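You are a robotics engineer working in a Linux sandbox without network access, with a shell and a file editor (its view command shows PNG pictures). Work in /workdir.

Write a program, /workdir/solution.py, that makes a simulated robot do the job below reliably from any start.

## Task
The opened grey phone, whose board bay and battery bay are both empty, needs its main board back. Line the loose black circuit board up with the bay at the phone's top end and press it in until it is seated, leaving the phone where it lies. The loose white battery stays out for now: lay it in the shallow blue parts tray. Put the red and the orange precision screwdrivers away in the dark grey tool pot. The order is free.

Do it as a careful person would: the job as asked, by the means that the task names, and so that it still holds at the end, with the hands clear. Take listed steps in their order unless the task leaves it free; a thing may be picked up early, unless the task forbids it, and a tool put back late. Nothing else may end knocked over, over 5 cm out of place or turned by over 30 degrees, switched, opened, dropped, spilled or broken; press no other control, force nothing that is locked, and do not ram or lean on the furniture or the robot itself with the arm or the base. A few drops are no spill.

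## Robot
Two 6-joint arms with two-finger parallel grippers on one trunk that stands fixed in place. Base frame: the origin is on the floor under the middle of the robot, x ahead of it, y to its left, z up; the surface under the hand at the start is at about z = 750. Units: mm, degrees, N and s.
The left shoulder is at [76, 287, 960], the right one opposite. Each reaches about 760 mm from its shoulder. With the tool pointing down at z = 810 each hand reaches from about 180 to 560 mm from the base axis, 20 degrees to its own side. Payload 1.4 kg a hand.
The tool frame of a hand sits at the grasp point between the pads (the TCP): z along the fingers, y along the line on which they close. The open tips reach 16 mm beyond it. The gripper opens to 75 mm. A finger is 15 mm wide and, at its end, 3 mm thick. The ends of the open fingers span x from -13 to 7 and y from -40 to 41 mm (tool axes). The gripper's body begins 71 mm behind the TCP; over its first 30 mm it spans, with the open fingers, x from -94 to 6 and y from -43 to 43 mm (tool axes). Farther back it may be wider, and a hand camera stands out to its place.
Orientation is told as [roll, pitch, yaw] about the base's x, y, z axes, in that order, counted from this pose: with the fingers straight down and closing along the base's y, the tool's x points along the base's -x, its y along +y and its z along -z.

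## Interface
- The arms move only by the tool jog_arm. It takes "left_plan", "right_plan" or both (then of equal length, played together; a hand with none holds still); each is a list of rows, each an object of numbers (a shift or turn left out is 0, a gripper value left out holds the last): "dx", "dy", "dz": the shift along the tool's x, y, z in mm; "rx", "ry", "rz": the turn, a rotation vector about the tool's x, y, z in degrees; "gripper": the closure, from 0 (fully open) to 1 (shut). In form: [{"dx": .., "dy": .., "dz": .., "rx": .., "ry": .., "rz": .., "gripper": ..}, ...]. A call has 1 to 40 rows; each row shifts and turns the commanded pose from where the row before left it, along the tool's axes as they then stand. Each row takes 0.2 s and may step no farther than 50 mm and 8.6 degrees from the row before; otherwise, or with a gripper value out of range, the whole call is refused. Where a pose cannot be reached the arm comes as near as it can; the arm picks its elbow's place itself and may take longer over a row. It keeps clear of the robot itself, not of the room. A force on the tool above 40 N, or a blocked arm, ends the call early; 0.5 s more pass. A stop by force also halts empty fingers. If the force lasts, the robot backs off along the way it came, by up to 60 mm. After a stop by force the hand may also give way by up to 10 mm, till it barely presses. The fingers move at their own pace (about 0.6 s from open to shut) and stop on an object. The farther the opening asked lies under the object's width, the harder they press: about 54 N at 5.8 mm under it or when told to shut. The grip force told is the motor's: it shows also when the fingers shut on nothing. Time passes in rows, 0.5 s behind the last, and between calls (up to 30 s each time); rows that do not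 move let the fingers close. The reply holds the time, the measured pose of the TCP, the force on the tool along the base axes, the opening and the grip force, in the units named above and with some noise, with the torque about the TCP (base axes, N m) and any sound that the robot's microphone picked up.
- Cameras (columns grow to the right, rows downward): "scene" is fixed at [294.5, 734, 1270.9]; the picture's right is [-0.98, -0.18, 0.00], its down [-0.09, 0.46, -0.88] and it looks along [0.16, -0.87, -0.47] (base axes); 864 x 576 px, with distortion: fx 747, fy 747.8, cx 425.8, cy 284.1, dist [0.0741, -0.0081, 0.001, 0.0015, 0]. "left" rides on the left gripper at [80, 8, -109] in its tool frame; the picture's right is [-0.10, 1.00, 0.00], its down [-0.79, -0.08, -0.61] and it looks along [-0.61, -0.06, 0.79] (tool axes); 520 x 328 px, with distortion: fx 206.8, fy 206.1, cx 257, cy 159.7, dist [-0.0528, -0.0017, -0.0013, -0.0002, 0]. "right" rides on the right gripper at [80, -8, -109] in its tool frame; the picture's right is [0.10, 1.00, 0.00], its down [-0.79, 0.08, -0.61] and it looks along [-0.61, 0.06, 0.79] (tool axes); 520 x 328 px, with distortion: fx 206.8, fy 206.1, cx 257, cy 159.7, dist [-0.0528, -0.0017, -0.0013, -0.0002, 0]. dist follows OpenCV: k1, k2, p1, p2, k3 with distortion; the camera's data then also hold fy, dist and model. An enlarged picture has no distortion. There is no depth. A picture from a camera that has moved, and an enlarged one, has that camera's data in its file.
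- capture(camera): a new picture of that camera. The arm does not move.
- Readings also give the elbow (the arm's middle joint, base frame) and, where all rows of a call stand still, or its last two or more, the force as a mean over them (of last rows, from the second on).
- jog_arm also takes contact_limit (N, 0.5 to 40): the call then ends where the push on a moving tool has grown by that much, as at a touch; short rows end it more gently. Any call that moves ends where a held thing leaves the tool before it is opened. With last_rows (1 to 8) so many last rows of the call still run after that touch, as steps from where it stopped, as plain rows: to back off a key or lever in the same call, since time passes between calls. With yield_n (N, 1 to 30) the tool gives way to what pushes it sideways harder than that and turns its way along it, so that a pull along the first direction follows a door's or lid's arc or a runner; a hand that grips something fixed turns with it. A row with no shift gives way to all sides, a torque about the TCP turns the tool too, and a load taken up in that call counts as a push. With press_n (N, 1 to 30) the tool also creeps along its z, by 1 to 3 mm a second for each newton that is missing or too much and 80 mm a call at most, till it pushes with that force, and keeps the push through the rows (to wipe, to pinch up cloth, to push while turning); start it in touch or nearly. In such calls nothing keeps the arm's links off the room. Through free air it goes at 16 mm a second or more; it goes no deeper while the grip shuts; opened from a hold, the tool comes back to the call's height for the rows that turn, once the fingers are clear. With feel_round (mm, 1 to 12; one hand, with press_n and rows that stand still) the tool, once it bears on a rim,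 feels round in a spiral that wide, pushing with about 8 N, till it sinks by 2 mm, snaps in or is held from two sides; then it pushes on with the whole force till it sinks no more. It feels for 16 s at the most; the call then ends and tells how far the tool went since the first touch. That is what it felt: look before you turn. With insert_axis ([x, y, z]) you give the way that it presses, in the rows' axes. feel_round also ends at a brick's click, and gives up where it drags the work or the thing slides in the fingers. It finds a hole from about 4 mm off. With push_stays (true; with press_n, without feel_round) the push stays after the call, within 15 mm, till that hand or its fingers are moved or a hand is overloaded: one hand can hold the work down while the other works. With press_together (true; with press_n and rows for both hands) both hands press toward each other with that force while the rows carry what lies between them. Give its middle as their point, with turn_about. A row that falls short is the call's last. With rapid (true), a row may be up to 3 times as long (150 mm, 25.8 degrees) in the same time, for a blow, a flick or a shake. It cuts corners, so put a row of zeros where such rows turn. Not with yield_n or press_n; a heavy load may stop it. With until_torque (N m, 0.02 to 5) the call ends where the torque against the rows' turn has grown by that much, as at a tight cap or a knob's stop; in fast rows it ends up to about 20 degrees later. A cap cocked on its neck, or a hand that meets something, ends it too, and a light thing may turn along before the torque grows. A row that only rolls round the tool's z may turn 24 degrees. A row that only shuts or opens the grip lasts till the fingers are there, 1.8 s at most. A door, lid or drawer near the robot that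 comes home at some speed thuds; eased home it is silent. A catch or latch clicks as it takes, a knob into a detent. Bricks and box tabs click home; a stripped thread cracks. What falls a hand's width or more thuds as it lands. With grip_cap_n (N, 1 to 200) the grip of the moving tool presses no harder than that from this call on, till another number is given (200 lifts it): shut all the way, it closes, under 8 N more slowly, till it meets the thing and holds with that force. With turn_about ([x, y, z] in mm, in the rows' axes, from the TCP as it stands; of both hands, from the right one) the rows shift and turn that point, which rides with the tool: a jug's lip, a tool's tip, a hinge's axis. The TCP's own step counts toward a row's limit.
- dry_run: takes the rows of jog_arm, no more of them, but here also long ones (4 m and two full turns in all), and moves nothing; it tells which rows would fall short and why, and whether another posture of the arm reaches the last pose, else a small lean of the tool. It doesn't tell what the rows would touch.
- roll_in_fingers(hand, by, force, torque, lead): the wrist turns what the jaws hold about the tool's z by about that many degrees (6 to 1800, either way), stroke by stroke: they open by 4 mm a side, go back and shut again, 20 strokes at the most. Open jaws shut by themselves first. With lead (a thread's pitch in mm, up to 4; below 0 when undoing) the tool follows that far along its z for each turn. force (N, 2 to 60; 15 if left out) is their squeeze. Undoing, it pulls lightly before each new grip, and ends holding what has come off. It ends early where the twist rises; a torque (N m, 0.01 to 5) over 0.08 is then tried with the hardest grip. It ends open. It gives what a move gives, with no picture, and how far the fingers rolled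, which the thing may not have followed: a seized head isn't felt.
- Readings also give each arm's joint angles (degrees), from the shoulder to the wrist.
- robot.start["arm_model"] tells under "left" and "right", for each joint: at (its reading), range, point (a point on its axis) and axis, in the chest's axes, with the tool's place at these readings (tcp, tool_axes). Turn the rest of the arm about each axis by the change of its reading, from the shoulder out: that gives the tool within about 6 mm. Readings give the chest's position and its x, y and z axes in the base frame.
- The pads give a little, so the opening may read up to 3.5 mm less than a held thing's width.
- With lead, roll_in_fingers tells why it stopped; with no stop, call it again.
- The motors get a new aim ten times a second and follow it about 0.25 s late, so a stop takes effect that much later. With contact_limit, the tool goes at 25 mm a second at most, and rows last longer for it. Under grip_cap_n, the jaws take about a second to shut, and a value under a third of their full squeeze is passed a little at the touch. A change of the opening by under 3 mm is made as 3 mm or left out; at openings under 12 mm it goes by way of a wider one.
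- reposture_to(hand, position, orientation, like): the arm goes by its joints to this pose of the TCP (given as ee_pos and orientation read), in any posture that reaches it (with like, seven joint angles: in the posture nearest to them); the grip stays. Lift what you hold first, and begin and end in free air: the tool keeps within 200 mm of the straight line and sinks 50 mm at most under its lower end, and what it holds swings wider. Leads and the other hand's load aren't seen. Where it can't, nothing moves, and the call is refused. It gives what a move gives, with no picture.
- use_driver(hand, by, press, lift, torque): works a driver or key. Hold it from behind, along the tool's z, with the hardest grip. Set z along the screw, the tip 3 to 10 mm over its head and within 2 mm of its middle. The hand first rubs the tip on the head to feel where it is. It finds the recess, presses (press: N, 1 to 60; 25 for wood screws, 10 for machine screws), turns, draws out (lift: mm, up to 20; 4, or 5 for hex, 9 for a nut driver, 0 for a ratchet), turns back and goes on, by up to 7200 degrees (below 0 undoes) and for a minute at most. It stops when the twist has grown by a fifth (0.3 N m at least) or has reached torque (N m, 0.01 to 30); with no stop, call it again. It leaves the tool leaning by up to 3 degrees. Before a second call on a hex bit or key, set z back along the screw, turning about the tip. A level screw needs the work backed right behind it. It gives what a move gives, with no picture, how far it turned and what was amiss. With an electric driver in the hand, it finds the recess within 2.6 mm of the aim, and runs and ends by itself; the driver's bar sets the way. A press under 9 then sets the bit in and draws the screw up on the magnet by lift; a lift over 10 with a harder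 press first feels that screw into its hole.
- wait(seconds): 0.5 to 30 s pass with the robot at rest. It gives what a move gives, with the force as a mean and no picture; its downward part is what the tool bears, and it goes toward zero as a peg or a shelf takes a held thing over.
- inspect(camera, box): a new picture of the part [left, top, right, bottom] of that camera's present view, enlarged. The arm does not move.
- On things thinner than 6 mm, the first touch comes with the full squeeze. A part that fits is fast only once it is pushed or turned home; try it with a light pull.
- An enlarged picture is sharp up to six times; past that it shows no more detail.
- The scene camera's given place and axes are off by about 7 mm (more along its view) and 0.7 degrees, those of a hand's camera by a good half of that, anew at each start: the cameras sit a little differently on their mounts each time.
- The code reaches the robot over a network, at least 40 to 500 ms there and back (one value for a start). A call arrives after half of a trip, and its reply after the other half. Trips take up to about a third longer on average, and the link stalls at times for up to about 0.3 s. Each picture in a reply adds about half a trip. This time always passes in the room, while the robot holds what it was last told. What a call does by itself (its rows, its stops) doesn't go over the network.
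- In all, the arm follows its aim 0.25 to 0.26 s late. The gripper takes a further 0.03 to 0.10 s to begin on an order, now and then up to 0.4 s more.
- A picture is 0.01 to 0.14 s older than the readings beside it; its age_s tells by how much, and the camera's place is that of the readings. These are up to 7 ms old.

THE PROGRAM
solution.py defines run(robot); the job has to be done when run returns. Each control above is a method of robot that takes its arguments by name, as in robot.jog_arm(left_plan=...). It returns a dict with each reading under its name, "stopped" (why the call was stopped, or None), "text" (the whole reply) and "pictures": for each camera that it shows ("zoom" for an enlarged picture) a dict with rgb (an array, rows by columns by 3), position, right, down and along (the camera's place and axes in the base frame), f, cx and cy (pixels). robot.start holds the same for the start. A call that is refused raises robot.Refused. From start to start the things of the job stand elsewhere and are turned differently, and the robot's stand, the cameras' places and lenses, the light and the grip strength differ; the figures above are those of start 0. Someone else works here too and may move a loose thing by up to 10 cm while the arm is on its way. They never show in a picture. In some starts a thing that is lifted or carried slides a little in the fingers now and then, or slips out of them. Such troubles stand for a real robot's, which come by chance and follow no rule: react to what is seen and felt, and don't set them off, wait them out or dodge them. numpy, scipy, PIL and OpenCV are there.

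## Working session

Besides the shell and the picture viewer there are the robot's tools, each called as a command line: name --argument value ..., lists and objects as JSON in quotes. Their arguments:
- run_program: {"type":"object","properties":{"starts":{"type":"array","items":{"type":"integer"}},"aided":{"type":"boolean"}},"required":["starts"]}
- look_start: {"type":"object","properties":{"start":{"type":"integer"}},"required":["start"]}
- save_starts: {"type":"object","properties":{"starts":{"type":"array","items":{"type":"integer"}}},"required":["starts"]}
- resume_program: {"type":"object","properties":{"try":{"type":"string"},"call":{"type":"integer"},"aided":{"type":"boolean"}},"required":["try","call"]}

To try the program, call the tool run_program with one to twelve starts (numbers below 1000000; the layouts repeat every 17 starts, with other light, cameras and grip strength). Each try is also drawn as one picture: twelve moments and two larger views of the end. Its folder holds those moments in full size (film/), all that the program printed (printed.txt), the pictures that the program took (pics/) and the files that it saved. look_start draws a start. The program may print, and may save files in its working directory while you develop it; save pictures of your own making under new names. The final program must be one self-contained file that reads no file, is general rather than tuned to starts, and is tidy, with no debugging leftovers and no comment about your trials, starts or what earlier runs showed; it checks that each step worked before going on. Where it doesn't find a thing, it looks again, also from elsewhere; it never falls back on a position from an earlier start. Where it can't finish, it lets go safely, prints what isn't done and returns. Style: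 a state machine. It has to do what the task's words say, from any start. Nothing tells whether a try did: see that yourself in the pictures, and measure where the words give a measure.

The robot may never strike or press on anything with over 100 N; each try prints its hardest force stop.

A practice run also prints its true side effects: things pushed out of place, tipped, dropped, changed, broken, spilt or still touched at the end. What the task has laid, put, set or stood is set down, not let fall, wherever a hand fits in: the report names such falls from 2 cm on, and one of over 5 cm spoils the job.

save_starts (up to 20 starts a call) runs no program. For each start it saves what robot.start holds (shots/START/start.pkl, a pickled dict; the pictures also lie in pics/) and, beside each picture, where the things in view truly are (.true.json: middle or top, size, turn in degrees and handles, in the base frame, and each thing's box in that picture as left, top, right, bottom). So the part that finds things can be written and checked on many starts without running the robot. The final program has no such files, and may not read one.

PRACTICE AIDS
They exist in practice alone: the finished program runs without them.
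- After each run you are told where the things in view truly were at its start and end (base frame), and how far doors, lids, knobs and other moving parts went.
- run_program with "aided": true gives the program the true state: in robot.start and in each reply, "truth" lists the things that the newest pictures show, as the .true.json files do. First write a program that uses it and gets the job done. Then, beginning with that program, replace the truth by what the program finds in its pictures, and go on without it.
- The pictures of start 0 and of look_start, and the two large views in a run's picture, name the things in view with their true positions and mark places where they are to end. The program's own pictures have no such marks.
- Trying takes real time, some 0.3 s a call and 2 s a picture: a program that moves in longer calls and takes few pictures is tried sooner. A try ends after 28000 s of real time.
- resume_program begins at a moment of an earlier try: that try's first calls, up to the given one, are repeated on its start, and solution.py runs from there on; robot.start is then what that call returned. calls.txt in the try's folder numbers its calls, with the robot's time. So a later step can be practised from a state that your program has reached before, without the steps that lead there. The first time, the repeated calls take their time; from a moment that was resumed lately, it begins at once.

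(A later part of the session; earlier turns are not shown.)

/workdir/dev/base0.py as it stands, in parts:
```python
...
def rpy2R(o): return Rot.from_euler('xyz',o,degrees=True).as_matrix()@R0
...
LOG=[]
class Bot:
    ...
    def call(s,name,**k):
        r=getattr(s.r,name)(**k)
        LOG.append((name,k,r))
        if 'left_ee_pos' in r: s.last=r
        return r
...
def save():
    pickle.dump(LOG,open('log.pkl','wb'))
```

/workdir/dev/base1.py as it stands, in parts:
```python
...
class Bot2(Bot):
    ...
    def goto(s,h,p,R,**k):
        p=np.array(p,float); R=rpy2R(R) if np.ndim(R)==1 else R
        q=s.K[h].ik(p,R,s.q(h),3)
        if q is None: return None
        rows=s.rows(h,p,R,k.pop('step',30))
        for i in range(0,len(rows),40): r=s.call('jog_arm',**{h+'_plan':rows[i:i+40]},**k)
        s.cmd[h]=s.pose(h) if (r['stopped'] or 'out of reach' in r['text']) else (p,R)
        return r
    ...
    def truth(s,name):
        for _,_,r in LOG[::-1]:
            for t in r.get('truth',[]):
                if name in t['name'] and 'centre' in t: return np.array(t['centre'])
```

View /workdir/view/a.png

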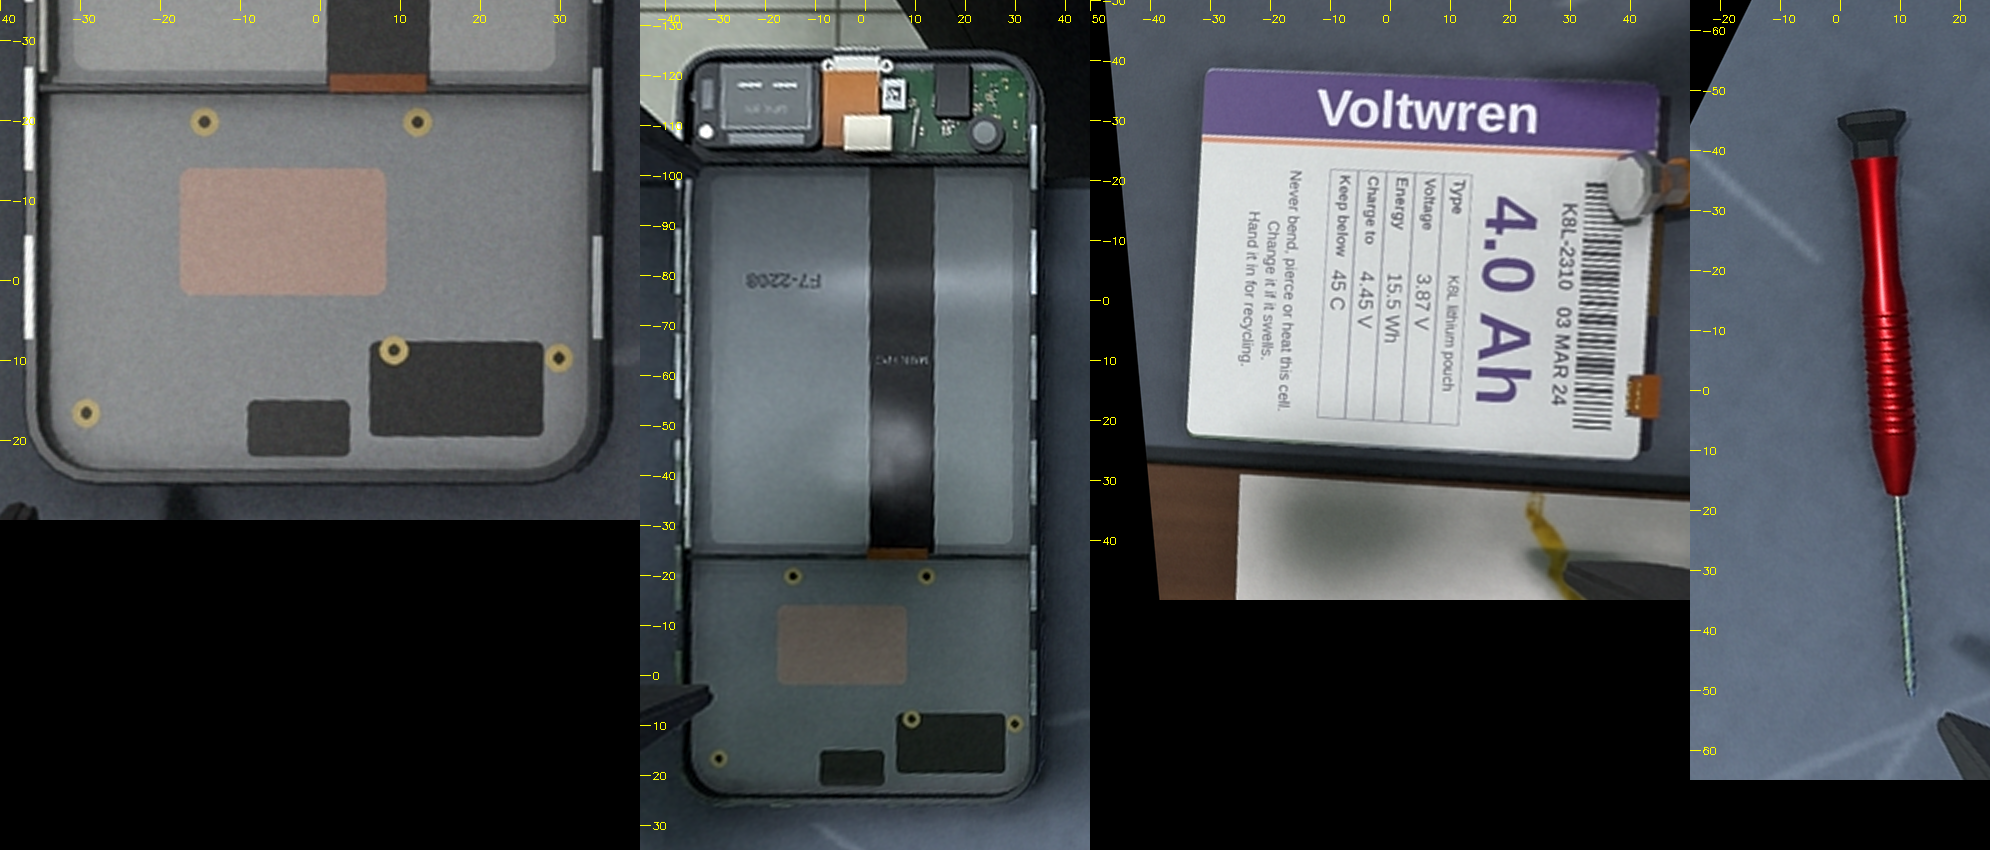

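```bash
mkdir -p /workdir/dev/src && cd /workdir/dev/src && cat > 10_head.py <<'E'
"""Seat a phone's main board, lay its battery in the tray and put two screwdrivers in the pot.

Things are found by matching simple models of them to the pictures. Every fit of a thing that
lies flat also tells how the arm truly stands, which corrects its readings. Lengths are in mm,
angles in degrees, and poses are 4 x 4 matrices in the base frame unless they are named otherwise.
"""
import itertools
from dataclasses import dataclass

import cv2
import numpy as np
from numpy.linalg import inv, norm
from scipy.optimize import least_squares
from scipy.spatial.transform import Rotation

TABLE = 750.0
SIDES = ("left", "right")


class Setback(Exception):
    """A step did not work; the state machine lets go and looks again."""


# ---------------------------------------------------------------- poses

def rigid(shift=(0, 0, 0), turn=(0, 0, 0)):
    """Pose from a shift and a rotation vector."""
    pose = np.eye(4)
    pose[:3, :3] = cv2.Rodrigues(np.radians(np.array(turn, float)))[0]
    pose[:3, 3] = shift
    return pose


def lying(x, y, yaw):
    """Pose of a thing that lies on the table."""
    return rigid((x, y, TABLE), (0, 0, yaw))


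def from_axes(position, axes):
    u, _, vt = np.linalg.svd(np.array(axes, float).T)
    pose = rigid(position)
    pose[:3, :3] = u @ vt
    return pose


def pointing(yaw=0.0, lean=0.0, roll=0.0):
    """The tool's turn: fingers down, then leaning away from its camera and rolled sideways."""
    return (rigid(turn=(0, 0, yaw)) @ rigid(turn=(roll, 0, 0)) @ rigid(turn=(0, -lean, 0))
            @ np.diag([-1.0, 1.0, -1.0, 1.0]))


def apply(pose, points):
    return np.asarray(points, float) @ pose[:3, :3].T + pose[:3, 3]


def raised(pose, height):
    return rigid((0, 0, height)) @ pose


def turn_of(pose):
    return Rotation.from_matrix(pose[:3, :3]).as_rotvec(degrees=True)


def heading(vector):
    return float(np.degrees(np.arctan2(vector[1], vector[0])))


def yaw_of(pose):
    return heading(pose[:2, 0])


def wrap(angle):
    return (angle + 180.0) % 360.0 - 180.0


def gap(a, b):
    """Level distance between two poses."""
    return float(norm(a[:2, 3] - b[:2, 3]))


E
cat > 20_parts.py <<'E'
# ---------------------------------------------------------------- what the things look like

MAT = (88, 98, 118)
COLOUR_AXES = np.array([[0.2, 0.2, 0.2], [1.0, -1.0, 0.0], [0.5, 0.5, -1.0]], np.float32)


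def tones(rgb):
    """Logarithmic brightness and two colour axes; a colour cast only shifts them."""
    return np.log(np.asarray(rgb, np.float32) + 14) @ COLOUR_AXES.T


@dataclass
class Contour:
    """Points on edges, the edges' directions, and the colour step from right to left of each."""
    points: np.ndarray
    along: np.ndarray
    steps: np.ndarray


def colour_step(inside, outside):
    inside, outside = np.asarray(inside, float), np.asarray(outside, float)
    return (inside - outside) @ COLOUR_AXES.T / ((inside + outside).mean(-1, keepdims=True) / 2 + 14)


def outline(x0, x1, y0, y1, radius, spacing):
    """Evenly spaced points, anticlockwise round a rounded rectangle, and their directions."""
    corners = ((x1 - radius, y1 - radius), (x0 + radius, y1 - radius),
               (x0 + radius, y0 + radius), (x1 - radius, y0 + radius))
    arcs = [np.radians(90 * k + np.linspace(0, 90, 7)) for k in range(4)]
    ring = np.vstack([c + radius * np.c_[np.cos(a), np.sin(a)] for c, a in zip(corners, arcs)])
    ring = np.vstack([ring, ring[:1]])
    length = np.r_[0, np.cumsum(norm(np.diff(ring, axis=0), axis=1))]
    count = max(10, int(length[-1] / spacing))

    def at(shift):
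        s = ((np.arange(count) + 0.5) * length[-1] / count + shift) % length[-1]
        return np.c_[np.interp(s, length, ring[:, 0]), np.interp(s, length, ring[:, 1])]

    along = at(0.2) - at(-0.2)
    return at(0.0), along / norm(along, axis=1, keepdims=True)


class Part:
    """A thing as coloured patches (x0, x1, y0, y1, corner radius, height, colour, sharp), seen
    from above and painted in their order. The first patch or `box` gives its outline."""

    FINE = 0.2

    def __init__(self, name, patches, level, grain, spacing, box=None):
        self.name, self.patches, self.level, self.grain = name, patches, level, grain
        self.box = np.array(box or patches[0][:4], float)
        self.middle = self.box.reshape(2, 2).mean(1)
        self.radius = float(norm(np.diff(self.box.reshape(2, 2))) / 2)
        self.size = np.diff(self.box.reshape(2, 2)).ravel() + 12
        self.paint = np.full((*np.round(self.size / self.FINE).astype(int), 3), MAT, np.uint8)
        owner = np.full(self.paint.shape[:2], -1, np.int16)
        for k, patch in enumerate(patches):
            ring = np.round(self.cell(outline(*patch[:5], self.FINE)[0])[:, ::-1]).astype(np.int32)
            cv2.fillPoly(self.paint, [ring], patch[6])
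            cv2.fillPoly(owner, [ring], k)
        points, along, steps = [], [], []
        for k, patch in enumerate(patches):
            ring, way = outline(*patch[:5], spacing)
            inner, outer = (tuple(np.round(self.cell(ring + s * way[:, ::-1] * (-1, 1))).astype(int).T)
                            for s in (0.5, -0.5))
            step = colour_step(self.paint[inner], self.paint[outer])
            keep = (owner[inner] == k) & (owner[outer] < k) & (norm(step, axis=1) > 0.12) & patch[7]
            points.append(np.c_[ring, np.full(len(ring), patch[5])][keep])
            along.append(np.c_[way, np.zeros(len(way))][keep])
            steps.append(step[keep])
        self.contour = Contour(np.vstack(points), np.vstack(along), np.vstack(steps))

    def cell(self, points):
        return (points - self.middle + self.size / 2) / self.FINE - 0.5

    def template(self, grain):
        rows, columns = np.round(self.size / grain).astype(int)
        small = cv2.resize(self.paint, (columns, rows), interpolation=cv2.INTER_AREA)
        return tones(cv2.GaussianBlur(small.astype(np.float32), (0, 0), 0.8))

    def corners(self, margin=0.0, height=0.0):
        x0, x1, y0, y1 = self.box + margin * np.array([-1, 1, -1, 1])
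        return np.array([[x0, y0, height], [x1, y0, height], [x1, y1, height], [x0, y1, height]])

    def distance(self, pose, points):
        """Level distance of points from the thing's outline, 0 inside it."""
        local = apply(inv(pose), points)[:, :2]
        return norm(np.maximum(np.abs(local - self.middle) - (self.size - 12) / 2, 0), axis=1)


def disc(x, y, radius, height, colour):
    return (x - radius, x + radius, y - radius, y + radius, radius, height, colour, True)


def screwdriver(name, colour, cap):
    """x runs from the cap's end to the tip."""
    return Part(name, [(0, 8.3, -4.6, 4.6, 1, 5, cap, False),
                       (66, 102, -1, 1, 0.5, 2.5, (120, 128, 132), False),
                       (8.3, 35, -3.4, 3.4, 0.3, 5, colour, True),
                       (30, 63, -3.8, 3.8, 1, 4.5, colour, True),
                       (58, 67, -2.9, 2.9, 1.5, 4, colour, True)],
                level=4.5, grain=1.5, spacing=1.5, box=(0, 102, -5.5, 5.5))


GOLD, COPPER, STEEL, DARK = (200, 170, 95), (210, 140, 95), (175, 180, 180), (42, 44, 48)
FLOOR, WHITE, PURPLE = (140, 145, 150), (215, 215, 218), (100, 75, 150)

# The board's and the phone's x run toward the phone's top; the phone's origin is its bay's middle.
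BOARD = Part("main board", [
    (-22.1, 22.1, -32.4, 32.4, 5, 0.9, (50, 58, 72), True),
    (-14.8, 2.4, -25.2, -10.8, 0.3, 1.2, STEEL, True),
    (-16.2, -3.7, -9.4, 7.0, 0.3, 1.2, STEEL, True),
    (-11.0, 1.5, 8.4, 24.7, 0.3, 1.2, STEEL, True),
    (-11.1, 1.9, -24.0, -12.1, 0.1, 2.1, COPPER, True),
    (-7.5, 0.9, 9.2, 22.2, 0.1, 2.1, COPPER, True),
    (-13.0, -4.2, -30.7, -26.4, 0.3, 1.2, STEEL, True),
    (-0.5, 5.3, -29.9, -25.2, 0.3, 1.2, STEEL, True),
    (-9.0, -0.5, 25.8, 30.1, 0.3, 1.2, STEEL, True),
    (13.3, 19.5, -14.4, -8.0, 0.3, 1.2, STEEL, True),
    (15.5, 20.0, -24.1, -16.5, 0.3, 1.2, STEEL, True),
    (2.9, 5.9, 9.2, 24.2, 0.3, 1.2, STEEL, False),
    (-20.1, -16.9, -25.2, -18.5, 0.1, 1.6, (150, 130, 80), True),
    (-20.3, -17.6, -7.7, 5.0, 0.1, 1.6, (150, 130, 80), True),
    (-20.0, -17.0, 16.3, 25.2, 0.1, 1.6, (150, 130, 80), True),
    (-15.1, -12.3, 13.9, 22.0, 0.1, 1.6, (150, 130, 80), True),
    (7.9, 10.7, -24.9, -17.8, 0.1, 1.6, (150, 130, 80), True),
    (6.9, 18.1, 7.0, 26.6, 2, 3.2, (130, 135, 140), False),
    disc(12.5, 12.3, 2.6, 3.8, DARK), disc(12.5, 21.2, 2.6, 3.8, DARK),
    *[disc(x, y, 1.85, 0.9, GOLD) for x, y in
      ((-19.1, -12.85), (-19.1, 11.9), (8.65, -29.2), (5.8, 28.5))],
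], level=1.5, grain=2.0, spacing=1.5)

PHONE = Part("phone", [
    (-125.5, 25.5, -36, 36, 9, 5, (62, 65, 68), False),
    (-101.5, -24.7, -33.8, 33.8, 0.3, 3, (165, 170, 172), False),
    (-23.3, 23.5, -33.8, 33.8, 4, 3, FLOOR, False),
    (-101.5, -25, 0.8, 13.5, 0.1, 3.1, (55, 55, 57), True),
    (-25.8, -23.5, 1.2, 13.3, 0.1, 5.3, (165, 90, 45), True),
    (-14, 1.8, -17.5, 8.2, 1, 3, (190, 150, 142), True),
    (7.7, 19.5, 6.2, 28, 1, 3, DARK, True),
    (15, 22, -9.1, 3.7, 1, 3, DARK, True),
    (-122, -104, 5, 33, 2, 4, (45, 90, 65), False),
    (-121, -105, -8.5, 2, 0.3, 5, (190, 120, 65), False),
    (-112, -105, -4, 5, 0.3, 6, WHITE, False),
    *[disc(x, y, 1.8, 3, (195, 172, 115)) for x, y in
      ((-19.8, -14.47), (-19.8, 12.14), (16.58, -29.25), (8.79, 9.19), (9.72, 29.8))],
], level=3.5, grain=3.0, spacing=1.5)

BATTERY = Part("battery", [
    (-31, 31, -37.5, 37.5, 2, 4, WHITE, True),
    (-30.6, -19.5, -37.3, 37.3, 0.5, 4, PURPLE, True),
    (-28.5, -22, -18, 18, 0.5, 4, (150, 135, 180), False),
    (-14, 24, 14, 22, 0.5, 4, (165, 155, 190), False),
    (-16, 26, 28, 33.5, 0.5, 4, (135, 135, 138), False),
], level=4, grain=2.5, spacing=2.0)

TRAY = Part("tray", [(-60, 60, -47.5, 47.5, 5, 16, (45, 110, 190), True)],
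            level=12, grain=4.0, spacing=3.0)
RED = screwdriver("red screwdriver", (140, 22, 28), DARK)
ORANGE = screwdriver("orange screwdriver", (175, 110, 25), (120, 120, 125))
POT = Part("tool pot", [disc(0, 0, 34.5, 80, (70, 74, 84))], level=80, grain=1.5, spacing=3.0)
DRIVERS = (RED, ORANGE)


E
cat > 30_vision.py <<'E'
# ---------------------------------------------------------------- pictures

class Picture:
    """A picture with its lens. `pose` is the camera's; `hidden` marks what the hand covers."""

    def __init__(self, data):
        self.rgb = np.asarray(data["rgb"], np.float32)
        self.focal = np.array([data["f"], data.get("fy", data["f"])], float)
        self.centre = np.array([data["cx"], data["cy"]], float)
        self.dist = np.array(data.get("dist", np.zeros(5)), float)
        self.told = self.pose = from_axes(data["position"], [data[k] for k in ("right", "down", "along")])
        self.hidden = np.zeros(self.rgb.shape[:2], np.uint8)
        self.arm = self.joints = None

    def pixels(self, points):
        """Pixels of points given in the camera's frame."""
        flat = np.clip(points[..., :2] / np.maximum(points[..., 2:], 1.0), -1.8, 1.8)
        x, y, r2 = flat[..., 0], flat[..., 1], (flat ** 2).sum(-1)
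        k1, k2, p1, p2, k3 = self.dist
        gain = 1 + r2 * (k1 + r2 * (k2 + r2 * k3))
        bent = np.stack([x * gain + 2 * p1 * x * y + p2 * (r2 + 2 * x * x),
                         y * gain + p1 * (r2 + 2 * y * y) + 2 * p2 * x * y], -1)
        return bent * self.focal + self.centre

    def project(self, points):
        return self.pixels(apply(inv(self.pose), points))

    def shows(self, pixels, border=2):
        rows, columns = self.hidden.shape
        inside = ((pixels >= border) & (pixels < (columns - border, rows - border))).all(-1)
        cells = np.where(inside[..., None], pixels, 0).astype(int)
        return inside & (self.hidden[cells[..., 1], cells[..., 0]] == 0)

    def hide(self, points):
        """Marks the hull of points, given in the camera's frame, as covered."""
        hull = cv2.convexHull(np.round(self.pixels(points)).astype(np.int32))
        cv2.fillConvexPoly(self.hidden, hull, 1)

    def sample(self, pixels, rgb=None):
        return cv2.remap(self.rgb if rgb is None else rgb, pixels.astype(np.float32), None,
                         cv2.INTER_LINEAR, borderMode=cv2.BORDER_REPLICATE)

    def plan(self, centre, radius, grain, height):
        """The level plane at this height seen from above (rows along x), and where it shows."""
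        ticks = np.arange(-int(radius / grain), int(radius / grain) + 1) * grain
        x, y = np.meshgrid(centre[0] + ticks, centre[1] + ticks, indexing="ij")
        pixels = self.project(np.stack([x, y, np.full_like(x, TABLE + height)], -1))
        detail = grain * self.focal[0] / norm(self.pose[:3, 3] - (*centre, TABLE + height))
        rgb = cv2.GaussianBlur(self.rgb, (0, 0), max(0.5, 0.5 * detail))
        return self.sample(pixels, rgb), self.shows(pixels)

    def on_level(self, pixels, height):
        """Where the rays of these pixels meet a level plane."""
        lens = np.array([[self.focal[0], 0, self.centre[0]], [0, self.focal[1], self.centre[1]], [0, 0, 1]])
        flat = cv2.undistortPoints(np.array(pixels, float).reshape(-1, 1, 2), lens, self.dist)[:, 0]
        rays = np.c_[flat, np.ones(len(flat))] @ self.pose[:3, :3].T
        return self.pose[:3, 3] + rays * (TABLE + height - self.pose[2, 3]) / rays[:, 2:]


def peaks(scores, count, spread):
    """The highest places of a score map, at least `spread` cells apart."""
    scores = scores.copy()
    for _ in range(count):
        row, column = np.unravel_index(np.argmax(scores), scores.shape)
        yield float(scores[row, column]), row, column
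        cv2.circle(scores, (int(column), int(row)), int(spread), -1.0, -1)


def match(part, picture, centre, radius, grain, yaws, count=1):
    """The best (score, pose) for a part whose middle lies within `radius` of `centre`."""
    rgb, shown = picture.plan(centre, radius + part.radius + 8, grain, part.level)
    if shown.sum() < 50:
        return []
    plan = tones(rgb)
    plan[~shown] = np.median(plan[shown], axis=0)
    model = part.template(grain)
    for image in (plan, model):
        image[..., 0] -= 0.6 * cv2.GaussianBlur(image[..., 0], (0, 0), 12 / grain)
    model -= model.mean((0, 1))
    size, cells = plan.shape[0], model.shape[0] * model.shape[1]
    middle = (size - 1) / 2
    best, best_yaw = np.full((size, size), -1, np.float32), np.zeros((size, size), np.float32)
    for yaw in yaws:
        spin = cv2.getRotationMatrix2D((middle, middle), -float(yaw), 1)
        turned = cv2.warpAffine(plan, spin, (size, size), borderMode=cv2.BORDER_REPLICATE)
        product = cv2.matchTemplate(turned, model, cv2.TM_CCORR)
        sums, squares = (cv2.boxFilter(image, -1, model.shape[1::-1], anchor=(0, 0), normalize=False)
                         [:product.shape[0], :product.shape[1]] for image in (turned, turned ** 2))
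        spread = (squares - sums ** 2 / cells).sum(-1)
        score = 2 * product / (spread + (model ** 2).sum())
        spin[:, 2] -= (np.array(model.shape[1::-1]) - 1) / 2
        score = cv2.warpAffine(score, spin, (size, size), borderValue=-1,
                               flags=cv2.INTER_LINEAR | cv2.WARP_INVERSE_MAP)
        best_yaw[score > best] = yaw
        best = np.maximum(best, score)
    return [(score, lying(centre[0] + (row - middle) * grain, centre[1] + (column - middle) * grain,
                          best_yaw[row, column]) @ rigid((*-part.middle, 0)))
            for score, row, column in peaks(best, count, part.radius / grain)]


def find_edges(picture, pixels, normals, steps, reach):
    """How far along its normal each edge truly lies, and whether it was found."""
    ticks = np.arange(-np.ceil(reach) - 2, np.ceil(reach) + 2.1, 0.5)
    line = pixels[:, None] + ticks[:, None] * normals[:, None]
    sideways = normals[:, None, ::-1] * (1, -1)
    rgb = sum(picture.sample(line + k * sideways) for k in (-1.2, 0, 1.2)) / 3
    level = cv2.blur(rgb.mean(-1), (13, 1)) + 14
    rgb = cv2.GaussianBlur(rgb, (7, 1), 1.2)
    size = norm(steps, axis=1, keepdims=True)
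    fall = np.einsum("ntc,nc->nt", (rgb[:, :-4] - rgb[:, 4:]) @ COLOUR_AXES.T, steps / size) / level[:, 2:-2]
    ticks, inner = ticks[3:-3], fall[:, 1:-1]
    crest = (inner >= fall[:, :-2]) & (inner >= fall[:, 2:])
    merit = crest * np.minimum(inner, size) * (1 - 0.5 * (ticks / (reach + 1)) ** 2)
    rows, at = np.arange(len(pixels)), merit.argmax(1)
    before, top, after = (fall[rows, at + k] for k in range(3))
    shift = 0.25 * (before - after) / np.minimum(before - 2 * top + after, -1e-6)
    found = crest[rows, at] & (top > np.maximum(0.12 * size[:, 0], 0.025))
    return ticks[at] + np.clip(shift, -0.5, 0.5), found


@dataclass
class Fit:
    values: np.ndarray
    covariance: np.ndarray
    support: float
    shown: float


def fit_contour(picture, contour, place, covariance, reach):
    """Fits the values v of place(v), the thing's pose in the camera's frame, to the picture's
    edges. `covariance` is that of v beforehand; edges are first sought within `reach` mm."""
    weight = np.linalg.cholesky(inv(covariance)).T
    values = np.zeros(len(covariance))
    scale = picture.focal[0] / np.median(apply(place(values), contour.points)[:, 2])
    for span in np.geomspace(max(reach * scale, 2.5), 2.0, 6):
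        pose = place(values)
        pixels = picture.pixels(apply(pose, contour.points))
        way = picture.pixels(apply(pose, contour.points + 0.3 * contour.along)) - pixels
        normals = way[:, ::-1] * (-1, 1) / np.maximum(norm(way, axis=1, keepdims=True), 1e-9)
        shown = picture.shows(pixels)
        offsets, found = find_edges(picture, pixels, normals, contour.steps, span)
        use = shown & found
        if use.sum() < 12:
            return Fit(values, covariance, 0.0, float(shown.mean()))
        targets = pixels[use] + offsets[use, None] * normals[use]
        noise = 0.6 * np.sqrt(max(use.sum() / 40, 1))

        def misses(v):
            return ((picture.pixels(apply(place(v), contour.points[use])) - targets) * normals[use]).sum(1)

        def residuals(v):
            miss = misses(v)
            return np.r_[miss / np.sqrt(1 + (3 * miss / span) ** 2) / noise, weight @ v]

        result = least_squares(residuals, values, x_scale=np.sqrt(np.diag(covariance)), max_nfev=8)
        values = result.x
    close = np.abs(misses(values)) < max(1.2, 0.35 * scale)
    return Fit(values, inv(result.jac.T @ result.jac), close.sum() / shown.sum(), float(shown.mean()))


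E
cd /workdir && cat > dev/e5.py <<'E'
def run(robot):
    b=Bot2(robot)
    def zoom(h,name,X,z):
        r=b.zoom(h,X,z); LOG[-1][1]['thing']=name
    def views(h,name,X,vs,z,back=45,low=790,side=18):
        b.goto(h,X+[-40,0,130],[0,0,0])
        for o in vs:
            R=rpy2R(o); p=X-R@np.array([side,0,back]); p[2]=max(p[2],low)
            if b.goto(h,p,R) is None: continue
            zoom(h,name,X,z)
        b.goto(h,b.pose(h)[0]*[1,1,0]+[-30,0,900],[0,0,0])
    try:
        b.call('jog_arm',left_plan=[{}])
        T={n:b.truth(n) for n in('black main','grey phone','white phone','tray','pot','red prec','orange prec')}
        pickle.dump(T,open('T.pkl','wb'))
        b.goto('right',[250,-130,1020],[0,0,0]); b.goto('left',[250,150,1020],[0,0,0])
        for h in('left','right'):
            b.call('capture',camera=h); b.call('inspect',camera=h,box=[150,90,370,229])
        for n,h,z in(('black main','left',6),('grey phone','left',2.5),('white phone','right',6),('tray','right',3),('pot','left',4),('red prec','left',4),('orange prec','right',6)): zoom(h,n,T[n],z)
        b.goto('right',[260,-330,1000],[0,0,0])
        bay=T['grey phone']+[50,0,0]
        views('left','grey phone',bay,[(0,0,0),(0,-20,0),(0,20,0),(0,0,-70)],2.6,side=25)
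        views('left','black main',T['black main'],[(0,0,0),(0,-25,0),(0,-10,-40)],3.4)
        b.goto('left',T['black main']+[-110,0,90],[0,-50,0]); zoom('left','black main',T['black main'],4)
        views('left','red prec',T['red prec'],[(0,0,0),(0,0,-60)],2.4,side=0,back=60)
        for o,p in (((0,-25,0),[-130,-30,130]),((0,-45,0),[-130,-30,130])):
            if b.goto('left',T['pot']+p,o) is not None: zoom('left','pot',T['pot']+[0,0,20],2.4); b.call('capture',camera='left')
        b.goto('left',[260,330,1000],[0,0,0])
        views('right','white phone',T['white phone'],[(0,-20,0),(0,-15,90)],2.6,back=55)
        views('right','orange prec',T['orange prec'],[(0,-20,0),(0,-15,82)],2.4,side=0,back=60)
        views('right','grey phone',bay,[(0,0,0),(0,-15,70)],2.6,side=25)
        views('right','tray',T['tray'],[(0,0,30)],1.8,back=90)
    finally:
        save()
E
cat dev/base0.py dev/kin0.py dev/base1.py dev/e5.py > solution.py
```

```text
(no output)
```

run_program --starts '[17,19,20,25,26,27,28,30]' --aided true

```text
start 17: the program ran to its end; ended at 93 s after 68 calls; force stops 0; side effects: none; picture: runs/007_start17/film.png
truly, at the start (base frame, mm): red precision screwdriver middle [349.0, 206.0, 754.0], turned -90.0 degrees; grey tool pot middle [549.0, 218.0, 790.0], turned 36.0 degrees; orange precision screwdriver middle [464.0, -71.0, 755.0], turned -8.0 degrees; white phone battery middle [480.0, -149.0, 752.0], turned 0.0 degrees; blue parts tray top [320.0, -285.0, 752.0], turned -15.0 degrees; opened grey phone middle [282.0, -30.0, 753.0], turned -90.0 degrees; loudspeaker module middle [218.0, -50.0, 754.0], turned -90.0 degrees; blue parts tray middle [320.0, -285.0, 758.0], turned -11.0 degrees; blue bottle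 cap middle [588.0, 379.0, 1061.0], turned -50.0 degrees; large water bottle middle [588.0, 379.0, 907.0], turned -50.0 degrees; black main board middle [469.0, 110.0, 752.0], turned -90.0 degrees; short side strap middle [572.0, -359.0, 757.0]; used tissue wad middle [646.0, -101.0, 753.0]
truly, at the end (base frame, mm): red precision screwdriver middle [349.0, 206.0, 754.0], turned -90.0 degrees; grey tool pot middle [549.0, 218.0, 790.0], turned 36.0 degrees; orange precision screwdriver middle [464.0, -71.0, 755.0], turned -8.0 degrees; white phone battery middle [480.0, -149.0, 752.0], turned 0.0 degrees; blue parts tray top [320.0, -285.0, 752.0], turned -15.0 degrees; opened grey phone middle [282.0, -30.0, 753.0], turned -90.0 degrees; blue parts tray middle [320.0, -285.0, 758.0], turned -11.0 degrees; loudspeaker module middle [218.0, -50.0, 754.0], turned -90.0 degrees; short side strap middle [572.0, -359.0, 757.0]; black head mount plate middle [574.0, -395.0, 758.0], turned -86.0 degrees; blue bottle cap middle [588.0, 379.0, 1061.0], turned -50.0 degrees; large water bottle middle [588.0, 379.0, 907.0], turned -50.0 degrees; black head strap middle [618.0, -397.0, 759.0]; black main board middle [469.0, 110.0, 752.0], turned -90.0 degrees; green main board middle [666.0, -200.0, 755.0], turned 112.0 degrees; used tissue wad middle [646.0, -101.0, 753.0]
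truly, parts that move: watch bracelet end turns from 0 (shut) to 100 (open) degrees: -0 at the start, -0 to -0 on the way, -0 at the end; grey phone power key slides from 0 (shut) to 1 (open) mm: -0 at the start, -0 to -0 on the way, -0 at the end

start 19: the program ran to its end; ended at 72 s after 61 calls; force stops 0; side effects: none; picture: runs/007_start19/film.png
truly, at the start (base frame, mm): red precision screwdriver middle [399.0, 256.0, 754.0], turned -90.0 degrees; grey tool pot middle [604.0, 237.0, 790.0], turned 45.0 degrees; orange precision screwdriver middle [514.0, -21.0, 755.0], turned -8.0 degrees; white phone battery middle [530.0, -99.0, 752.0], turned 0.0 degrees; blue parts tray top [423.0, -151.0, 752.0], turned 99.0 degrees; opened grey phone middle [332.0, 20.0, 753.0], turned -90.0 degrees; loudspeaker module middle [268.0, 0.0, 754.0], turned -90.0 degrees; blue parts tray middle [423.0, -151.0, 758.0], turned 103.0 degrees; black main board middle [519.0, 160.0, 752.0], turned -90.0 degrees; blue bottle cap middle [638.0, 429.0, 1061.0], turned -50.0 degrees
truly, at the end (base frame, mm): red precision screwdriver middle [399.0, 256.0, 754.0], turned -90.0 degrees; grey tool pot middle [604.0, 237.0, 790.0], turned 45.0 degrees; orange precision screwdriver middle [514.0, -21.0, 755.0], turned -8.0 degrees; white phone battery middle [530.0, -99.0, 752.0], turned 0.0 degrees; blue parts tray top [423.0, -151.0, 752.0], turned 99.0 degrees; opened grey phone middle [332.0, 20.0, 753.0], turned -90.0 degrees; blue parts tray middle [423.0, -151.0, 758.0], turned 103.0 degrees; grey phone power key middle [364.0, -16.0, 754.0], slid to -0.0 (shut 0.0, open 1.0); loudspeaker module middle [268.0, 0.0, 754.0], turned -90.0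 degrees; short side strap middle [622.0, -309.0, 757.0]; black head mount plate middle [624.0, -345.0, 758.0], turned -86.0 degrees; used tissue wad middle [696.0, -51.0, 753.0]; green main board middle [716.0, -150.0, 755.0], turned 112.0 degrees; black main board middle [519.0, 160.0, 752.0], turned -90.0 degrees; black head strap middle [668.0, -347.0, 759.0]; opened black phone middle [759.0, -133.0, 753.0], turned 112.0 degrees
truly, parts that move: grey phone power key slides from 0 (shut) to 1 (open) mm: -0 at the start, -0 to -0 on the way, -0 at the end

start 20: the program ran to its end; ended at 82 s after 70 calls; force stops 0; side effects: none; picture: runs/007_start20/film.png
truly, at the start (base frame, mm): red precision screwdriver middle [299.0, 306.0, 754.0], turned -90.0 degrees; grey tool pot middle [485.0, 334.0, 790.0], turned 55.0 degrees; orange precision screwdriver middle [414.0, 30.0, 755.0], turned -8.0 degrees; white phone battery middle [430.0, -49.0, 752.0], turned 0.0 degrees; blue parts tray top [399.0, -137.0, 752.0], turned -4.0 degrees; opened grey phone middle [232.0, 70.0, 753.0], turned -90.0 degrees; black head mount plate middle [524.0, -294.0, 758.0], turned -86.0 degrees; short side strap middle [522.0, -259.0, 757.0]; blue parts tray middle [399.0, -137.0, 758.0], turned 0.0 degrees; black head strap middle [568.0, -296.0, 759.0]; light blue taped cable middle [536.0, -453.0, 713.0]; black main board middle [419.0, 210.0, 752.0], turned -90.0 degrees; purple back cover middle [665.0, -214.0, 758.0], turned 89.0 degrees; dark blue phone middle [664.0, -205.0, 754.0], turned 90.0 degrees; green main board middle [616.0, -100.0, 755.0], turned 112.0 degrees; blue bottle cap middle [538.0, 479.0, 1061.0], turned -50.0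 degrees
truly, at the end (base frame, mm): red precision screwdriver middle [299.0, 306.0, 754.0], turned -90.0 degrees; grey tool pot middle [485.0, 334.0, 790.0], turned 55.0 degrees; orange precision screwdriver middle [414.0, 30.0, 755.0], turned -8.0 degrees; white phone battery middle [430.0, -49.0, 752.0], turned 0.0 degrees; blue parts tray top [399.0, -137.0, 752.0], turned -4.0 degrees; opened grey phone middle [232.0, 70.0, 753.0], turned -90.0 degrees; blue parts tray middle [399.0, -137.0, 758.0], turned 0.0 degrees; short side strap middle [522.0, -259.0, 757.0]; black head mount plate middle [524.0, -294.0, 758.0], turned -86.0 degrees; green main board middle [616.0, -100.0, 755.0], turned 112.0 degrees; black head strap middle [568.0, -296.0, 759.0]; used tissue wad middle [596.0, -1.0, 753.0]; blue film strip middle [659.0, -138.0, 750.0], turned -90.0 degrees; opened black phone middle [659.0, -83.0, 753.0], turned 112.0 degrees; black main board middle [419.0, 210.0, 752.0], turned -90.0 degrees; dark blue phone middle [664.0, -205.0, 754.0], turned 90.0 degrees
truly, parts that move: grey phone power key slides from 0 (shut) to 1 (open) mm: -0 at the start, -0 to -0 on the way, -0 at the end

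start 25: the program ran to its end; ended at 79 s after 65 calls; force stops 0; side effects: none; picture: runs/007_start25/film.png
truly, at the start (base frame, mm): red precision screwdriver middle [349.0, 156.0, 754.0], turned -90.0 degrees; grey tool pot middle [602.0, 167.0, 790.0], turned 59.0 degrees; orange precision screwdriver middle [464.0, -120.0, 755.0], turned -8.0 degrees; white phone battery middle [480.0, -199.0, 752.0], turned 0.0 degrees; blue parts tray top [299.0, -297.0, 752.0], turned -63.0 degrees; opened grey phone middle [282.0, -80.0, 753.0], turned -90.0 degrees; loudspeaker module middle [218.0, -100.0, 754.0], turned -90.0 degrees; blue parts tray middle [299.0, -297.0, 758.0], turned -60.0 degrees; black main board middle [469.0, 60.0, 752.0], turned -90.0 degrees; blue bottle cap middle [588.0, 329.0, 1061.0], turned -50.0 degrees; large water bottle middle [588.0, 329.0, 907.0], turned -50.0 degrees
truly, at the end (base frame, mm): red precision screwdriver middle [349.0, 156.0, 754.0], turned -90.0 degrees; grey tool pot middle [602.0, 167.0, 790.0], turned 59.0 degrees; orange precision screwdriver middle [464.0, -120.0, 755.0], turned -8.0 degrees; white phone battery middle [480.0, -199.0, 752.0], turned 0.0 degrees; blue parts tray top [299.0, -297.0, 752.0], turned -63.0 degrees; opened grey phone middle [282.0, -80.0, 753.0], turned -90.0 degrees; blue parts tray middle [299.0, -297.0, 758.0], turned -60.0 degrees; grey phone power key middle [314.0, -116.0, 754.0], slid to -0.0 (shut 0.0, open 1.0); loudspeaker module middle [218.0, -100.0, 754.0], turned -90.0 degrees; blue bottle cap middle [588.0, 329.0, 1061.0], turned -50.0 degrees; short side strap middle [572.0, -409.0, 757.0]; large water bottle middle [588.0,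 329.0, 907.0], turned -50.0 degrees; black head mount plate middle [574.0, -444.0, 758.0], turned -86.0 degrees; black head strap middle [618.0, -446.0, 759.0]; green main board middle [666.0, -250.0, 755.0], turned 112.0 degrees; used tissue wad middle [646.0, -151.0, 753.0]
truly, parts that move: watch bracelet end turns from 0 (shut) to 100 (open) degrees: -0 at the start, -0 to -0 on the way, -0 at the end; grey phone power key slides from 0 (shut) to 1 (open) mm: -0 at the start, -0 to -0 on the way, -0 at the end

start 26: the program ran to its end; ended at 111 s after 68 calls; force stops 0; side effects: none; picture: runs/007_start26/film.png
truly, at the start (base frame, mm): red precision screwdriver middle [299.0, 156.0, 754.0], turned -90.0 degrees; grey tool pot middle [502.0, 164.0, 790.0], turned 50.0 degrees; orange precision screwdriver middle [414.0, -121.0, 755.0], turned -8.0 degrees; white phone battery middle [430.0, -199.0, 752.0], turned 0.0 degrees; blue parts tray top [386.0, -320.0, 752.0], turned -26.0 degrees; opened grey phone middle [232.0, -80.0, 753.0], turned -90.0 degrees; loudspeaker module middle [168.0, -100.0, 754.0], turned -90.0 degrees; black main board middle [419.0, 60.0, 752.0], turned -90.0 degrees; blue parts tray middle [386.0, -320.0, 758.0], turned -23.0 degrees; blue bottle cap middle [538.0, 329.0, 1061.0], turned -50.0 degrees; large water bottle middle [538.0, 329.0, 907.0], turned -50.0 degrees; used tissue wad middle [596.0, -151.0, 753.0]; short side strap middle [522.0, -409.0, 757.0]; green main board middle [616.0, -250.0, 755.0], turned 112.0 degrees
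truly, at the end (base frame, mm): red precision screwdriver middle [299.0, 156.0, 754.0], turned -90.0 degrees; grey tool pot middle [502.0, 164.0, 790.0], turned 50.0 degrees; orange precision screwdriver middle [414.0, -121.0, 755.0], turned -8.0 degrees; white phone battery middle [430.0, -199.0, 752.0], turned 0.0 degrees; blue parts tray top [386.0, -320.0, 752.0], turned -26.0 degrees; opened grey phone middle [232.0, -80.0, 753.0], turned -90.0 degrees; blue parts tray middle [386.0, -320.0, 758.0], turned -23.0 degrees; short side strap middle [522.0, -409.0, 757.0]; black head mount plate middle [524.0, -445.0, 758.0], turned -86.0 degrees; black head strap middle [568.0, -447.0, 759.0]; blue bottle cap middle [538.0, 329.0, 1061.0], turned -50.0 degrees; green main board middle [616.0, -250.0, 755.0], turned 112.0 degrees; large water bottle middle [538.0, 329.0, 907.0], turned -50.0 degrees; used tissue wad middle [596.0, -151.0, 753.0]; loudspeaker module middle [168.0, -100.0, 754.0], turned -90.0 degrees; blue film strip middle [659.0, -288.0, 750.0], turned -90.0 degrees
truly, parts that move: grey phone power key slides from 0 (shut) to 1 (open) mm: -0 at the start, -0 to -0 on the way, -0 at the end

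start 27: the program crashed; ended at 7 s after 7 calls; force stops 0; side effects: none; picture: runs/007_start27/film.png
truly, at the start (base frame, mm): red precision screwdriver middle [449.0, 206.0, 754.0], turned -90.0 degrees; grey tool pot middle [733.0, 230.0, 790.0], turned -115.0 degrees; orange precision screwdriver middle [564.0, -71.0, 755.0], turned -8.0 degrees; white phone battery middle [580.0, -149.0, 752.0], turned 0.0 degrees; blue parts tray top [392.0, -188.0, 752.0], turned -85.0 degrees; opened grey phone middle [382.0, -30.0, 753.0], turned -90.0 degrees; loudspeaker module middle [318.0, -50.0, 754.0], turned -90.0 degrees; blue parts tray middle [392.0, -188.0, 758.0], turned -82.0 degrees; blue bottle cap middle [688.0, 379.0, 1061.0], turned -50.0 degrees
truly, at the end (base frame, mm): red precision screwdriver middle [449.0, 206.0, 754.0], turned -90.0 degrees; grey tool pot middle [733.0, 230.0, 790.0], turned -115.0 degrees; orange precision screwdriver middle [564.0, -71.0, 755.0], turned -8.0 degrees; white phone battery middle [580.0, -149.0, 752.0], turned 0.0 degrees; blue parts tray top [392.0, -188.0, 752.0], turned -85.0 degrees; opened grey phone middle [382.0, -30.0, 753.0], turned -90.0 degrees; loudspeaker module middle [318.0, -50.0, 754.0], turned -90.0 degrees; blue parts tray middle [392.0, -188.0, 758.0], turned -82.0 degrees; black main board middle [569.0, 110.0, 752.0], turned -90.0 degrees
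Traceback (most recent call last):
  File "solution.py", line 104, in run
    for n,h,z in(('black main','left',6),('grey phone','left',2.5),('white phone','right',6),('tray','right',3),('pot','left',4),('red prec','left',4),('orange prec','right',6)): zoom(h,n,T[n],z)
                                                                                                                                                                                   ~~~~^^^^^^^^^^^^
  File "solution.py", line 89, in zoom
    r=b.zoom(h,X,z); LOG[-1][1]['thing']=name
  File "solution.py", line 78, in zoom
    p,R=s.pose(h); t,Q,c=s.cam[h]; v=(R@Q).T@(np.array(X)-p-R@t)
                                              ~~~~~~~~~~~^~
TypeError: unsupported operand type(s) for -: 'NoneType' and 'float'

start 28: the program ran to its end; ended at 100 s after 59 calls; force stops 0; side effects: none; picture: runs/007_start28/film.png
truly, at the start (base frame, mm): red precision screwdriver middle [399.0, 306.0, 754.0], turned -90.0 degrees; grey tool pot middle [735.0, 345.0, 790.0], turned -101.0 degrees; orange precision screwdriver middle [514.0, 30.0, 755.0], turned -8.0 degrees; white phone battery middle [530.0, -49.0, 752.0], turned 0.0 degrees; blue parts tray top [377.0, -94.0, 752.0], turned 88.0 degrees; opened grey phone middle [332.0, 70.0, 753.0], turned -90.0 degrees; blue parts tray middle [377.0, -94.0, 758.0], turned 92.0 degrees; black head mount plate middle [624.0, -294.0, 758.0], turned -86.0 degrees; short side strap middle [622.0, -259.0, 757.0]; black head strap middle [668.0, -296.0, 759.0]; loudspeaker module middle [268.0, 50.0, 754.0], turned -90.0 degrees; light blue taped cable middle [636.0, -453.0, 713.0]; black main board middle [519.0, 210.0, 752.0], turned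 -90.0 degrees; purple back cover middle [765.0, -214.0, 758.0], turned 89.0 degrees; green main board middle [716.0, -100.0, 755.0], turned 112.0 degrees; dark blue phone middle [764.0, -205.0, 754.0], turned 90.0 degrees
truly, at the end (base frame, mm): red precision screwdriver middle [399.0, 306.0, 754.0], turned -90.0 degrees; grey tool pot middle [735.0, 345.0, 790.0], turned -101.0 degrees; orange precision screwdriver middle [514.0, 30.0, 755.0], turned -8.0 degrees; white phone battery middle [530.0, -49.0, 752.0], turned 0.0 degrees; blue parts tray top [377.0, -94.0, 752.0], turned 88.0 degrees; opened grey phone middle [332.0, 70.0, 753.0], turned -90.0 degrees; blue parts tray middle [377.0, -94.0, 758.0], turned 92.0 degrees; grey phone power key middle [364.0, 34.0, 754.0], slid to -0.0 (shut 0.0, open 1.0); loudspeaker module middle [268.0, 50.0, 754.0], turned -90.0 degrees; short side strap middle [622.0, -259.0, 757.0]; black head mount plate middle [624.0, -294.0, 758.0], turned -86.0 degrees; black main board middle [519.0, 210.0, 752.0], turned -90.0 degrees; used tissue wad middle [696.0, -1.0, 753.0]; green main board middle [716.0, -100.0, 755.0], turned 112.0 degrees; blue bottle cap middle [638.0, 479.0, 1061.0], turned -50.0 degrees; large water bottle middle [638.0, 479.0, 907.0], turned -50.0 degrees
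truly, parts that move: clear swing hood turns from 0 (shut) to 72 (open) degrees: -0 at the start, -0 to -0 on the way, -0 at the end; watch bracelet end turns from 0 (shut) to 100 (open) degrees: -0 at the start, -0 to -0 on the way, -0 at the end; grey phone power key slides from 0 (shut) to 1 (open) mm: -0 at the start, -0 to -0 on the way, -0 at the end

start 30: the program ran to its end; ended at 72 s after 61 calls; force stops 0; side effects: none; picture: runs/007_start30/film.png
truly, at the start (base frame, mm): red precision screwdriver middle [399.0, 206.0, 754.0], turned -90.0 degrees; grey tool pot middle [596.0, 254.0, 790.0], turned -74.0 degrees; orange precision screwdriver middle [514.0, -71.0, 755.0], turned -8.0 degrees; white phone battery middle [530.0, -149.0, 752.0], turned 0.0 degrees; blue parts tray top [407.0, -206.0, 752.0], turned -44.0 degrees; opened grey phone middle [332.0, -30.0, 753.0], turned -90.0 degrees; loudspeaker module middle [268.0, -50.0, 754.0], turned -90.0 degrees; blue parts tray middle [407.0, -206.0, 758.0], turned -40.0 degrees; blue bottle cap middle [638.0, 379.0, 1061.0], turned -50.0 degrees; large water bottle middle [638.0, 379.0, 907.0], turned -50.0 degrees; black main board middle [519.0, 110.0, 752.0], turned -90.0 degrees
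truly, at the end (base frame, mm): red precision screwdriver middle [399.0, 206.0, 754.0], turned -90.0 degrees; grey tool pot middle [596.0, 254.0, 790.0], turned -74.0 degrees; orange precision screwdriver middle [514.0, -71.0, 755.0], turned -8.0 degrees; white phone battery middle [530.0, -149.0, 752.0], turned 0.0 degrees; blue parts tray top [407.0, -206.0, 752.0], turned -44.0 degrees; opened grey phone middle [332.0, -30.0, 753.0], turned -90.0 degrees; blue parts tray middle [407.0, -206.0, 758.0], turned -40.0 degrees; grey phone power key middle [364.0, -66.0, 754.0], slid to -0.0 (shut 0.0, open 1.0); loudspeaker module middle [268.0, -50.0, 754.0], turned -90.0 degrees; short side strap middle [622.0, -359.0, 757.0]; black head mount plate middle [624.0, -395.0, 758.0], turned -86.0 degrees; used tissue wad middle [696.0, -101.0, 753.0]; green main board middle [716.0, -200.0, 755.0], turned 112.0 degrees; black main board middle [519.0, 110.0, 752.0], turned -90.0 degrees; black head strap middle [668.0, -397.0, 759.0]; blue bottle cap middle [638.0, 379.0, 1061.0], turned -50.0 degrees
truly, parts that move: clear swing hood turns from 0 (shut) to 72 (open) degrees: -0 at the start, -0 to -0 on the way, -0 at the end; grey phone power key slides from 0 (shut) to 1 (open) mm: -0 at the start, -0 to -0 on the way, -0 at the end
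```

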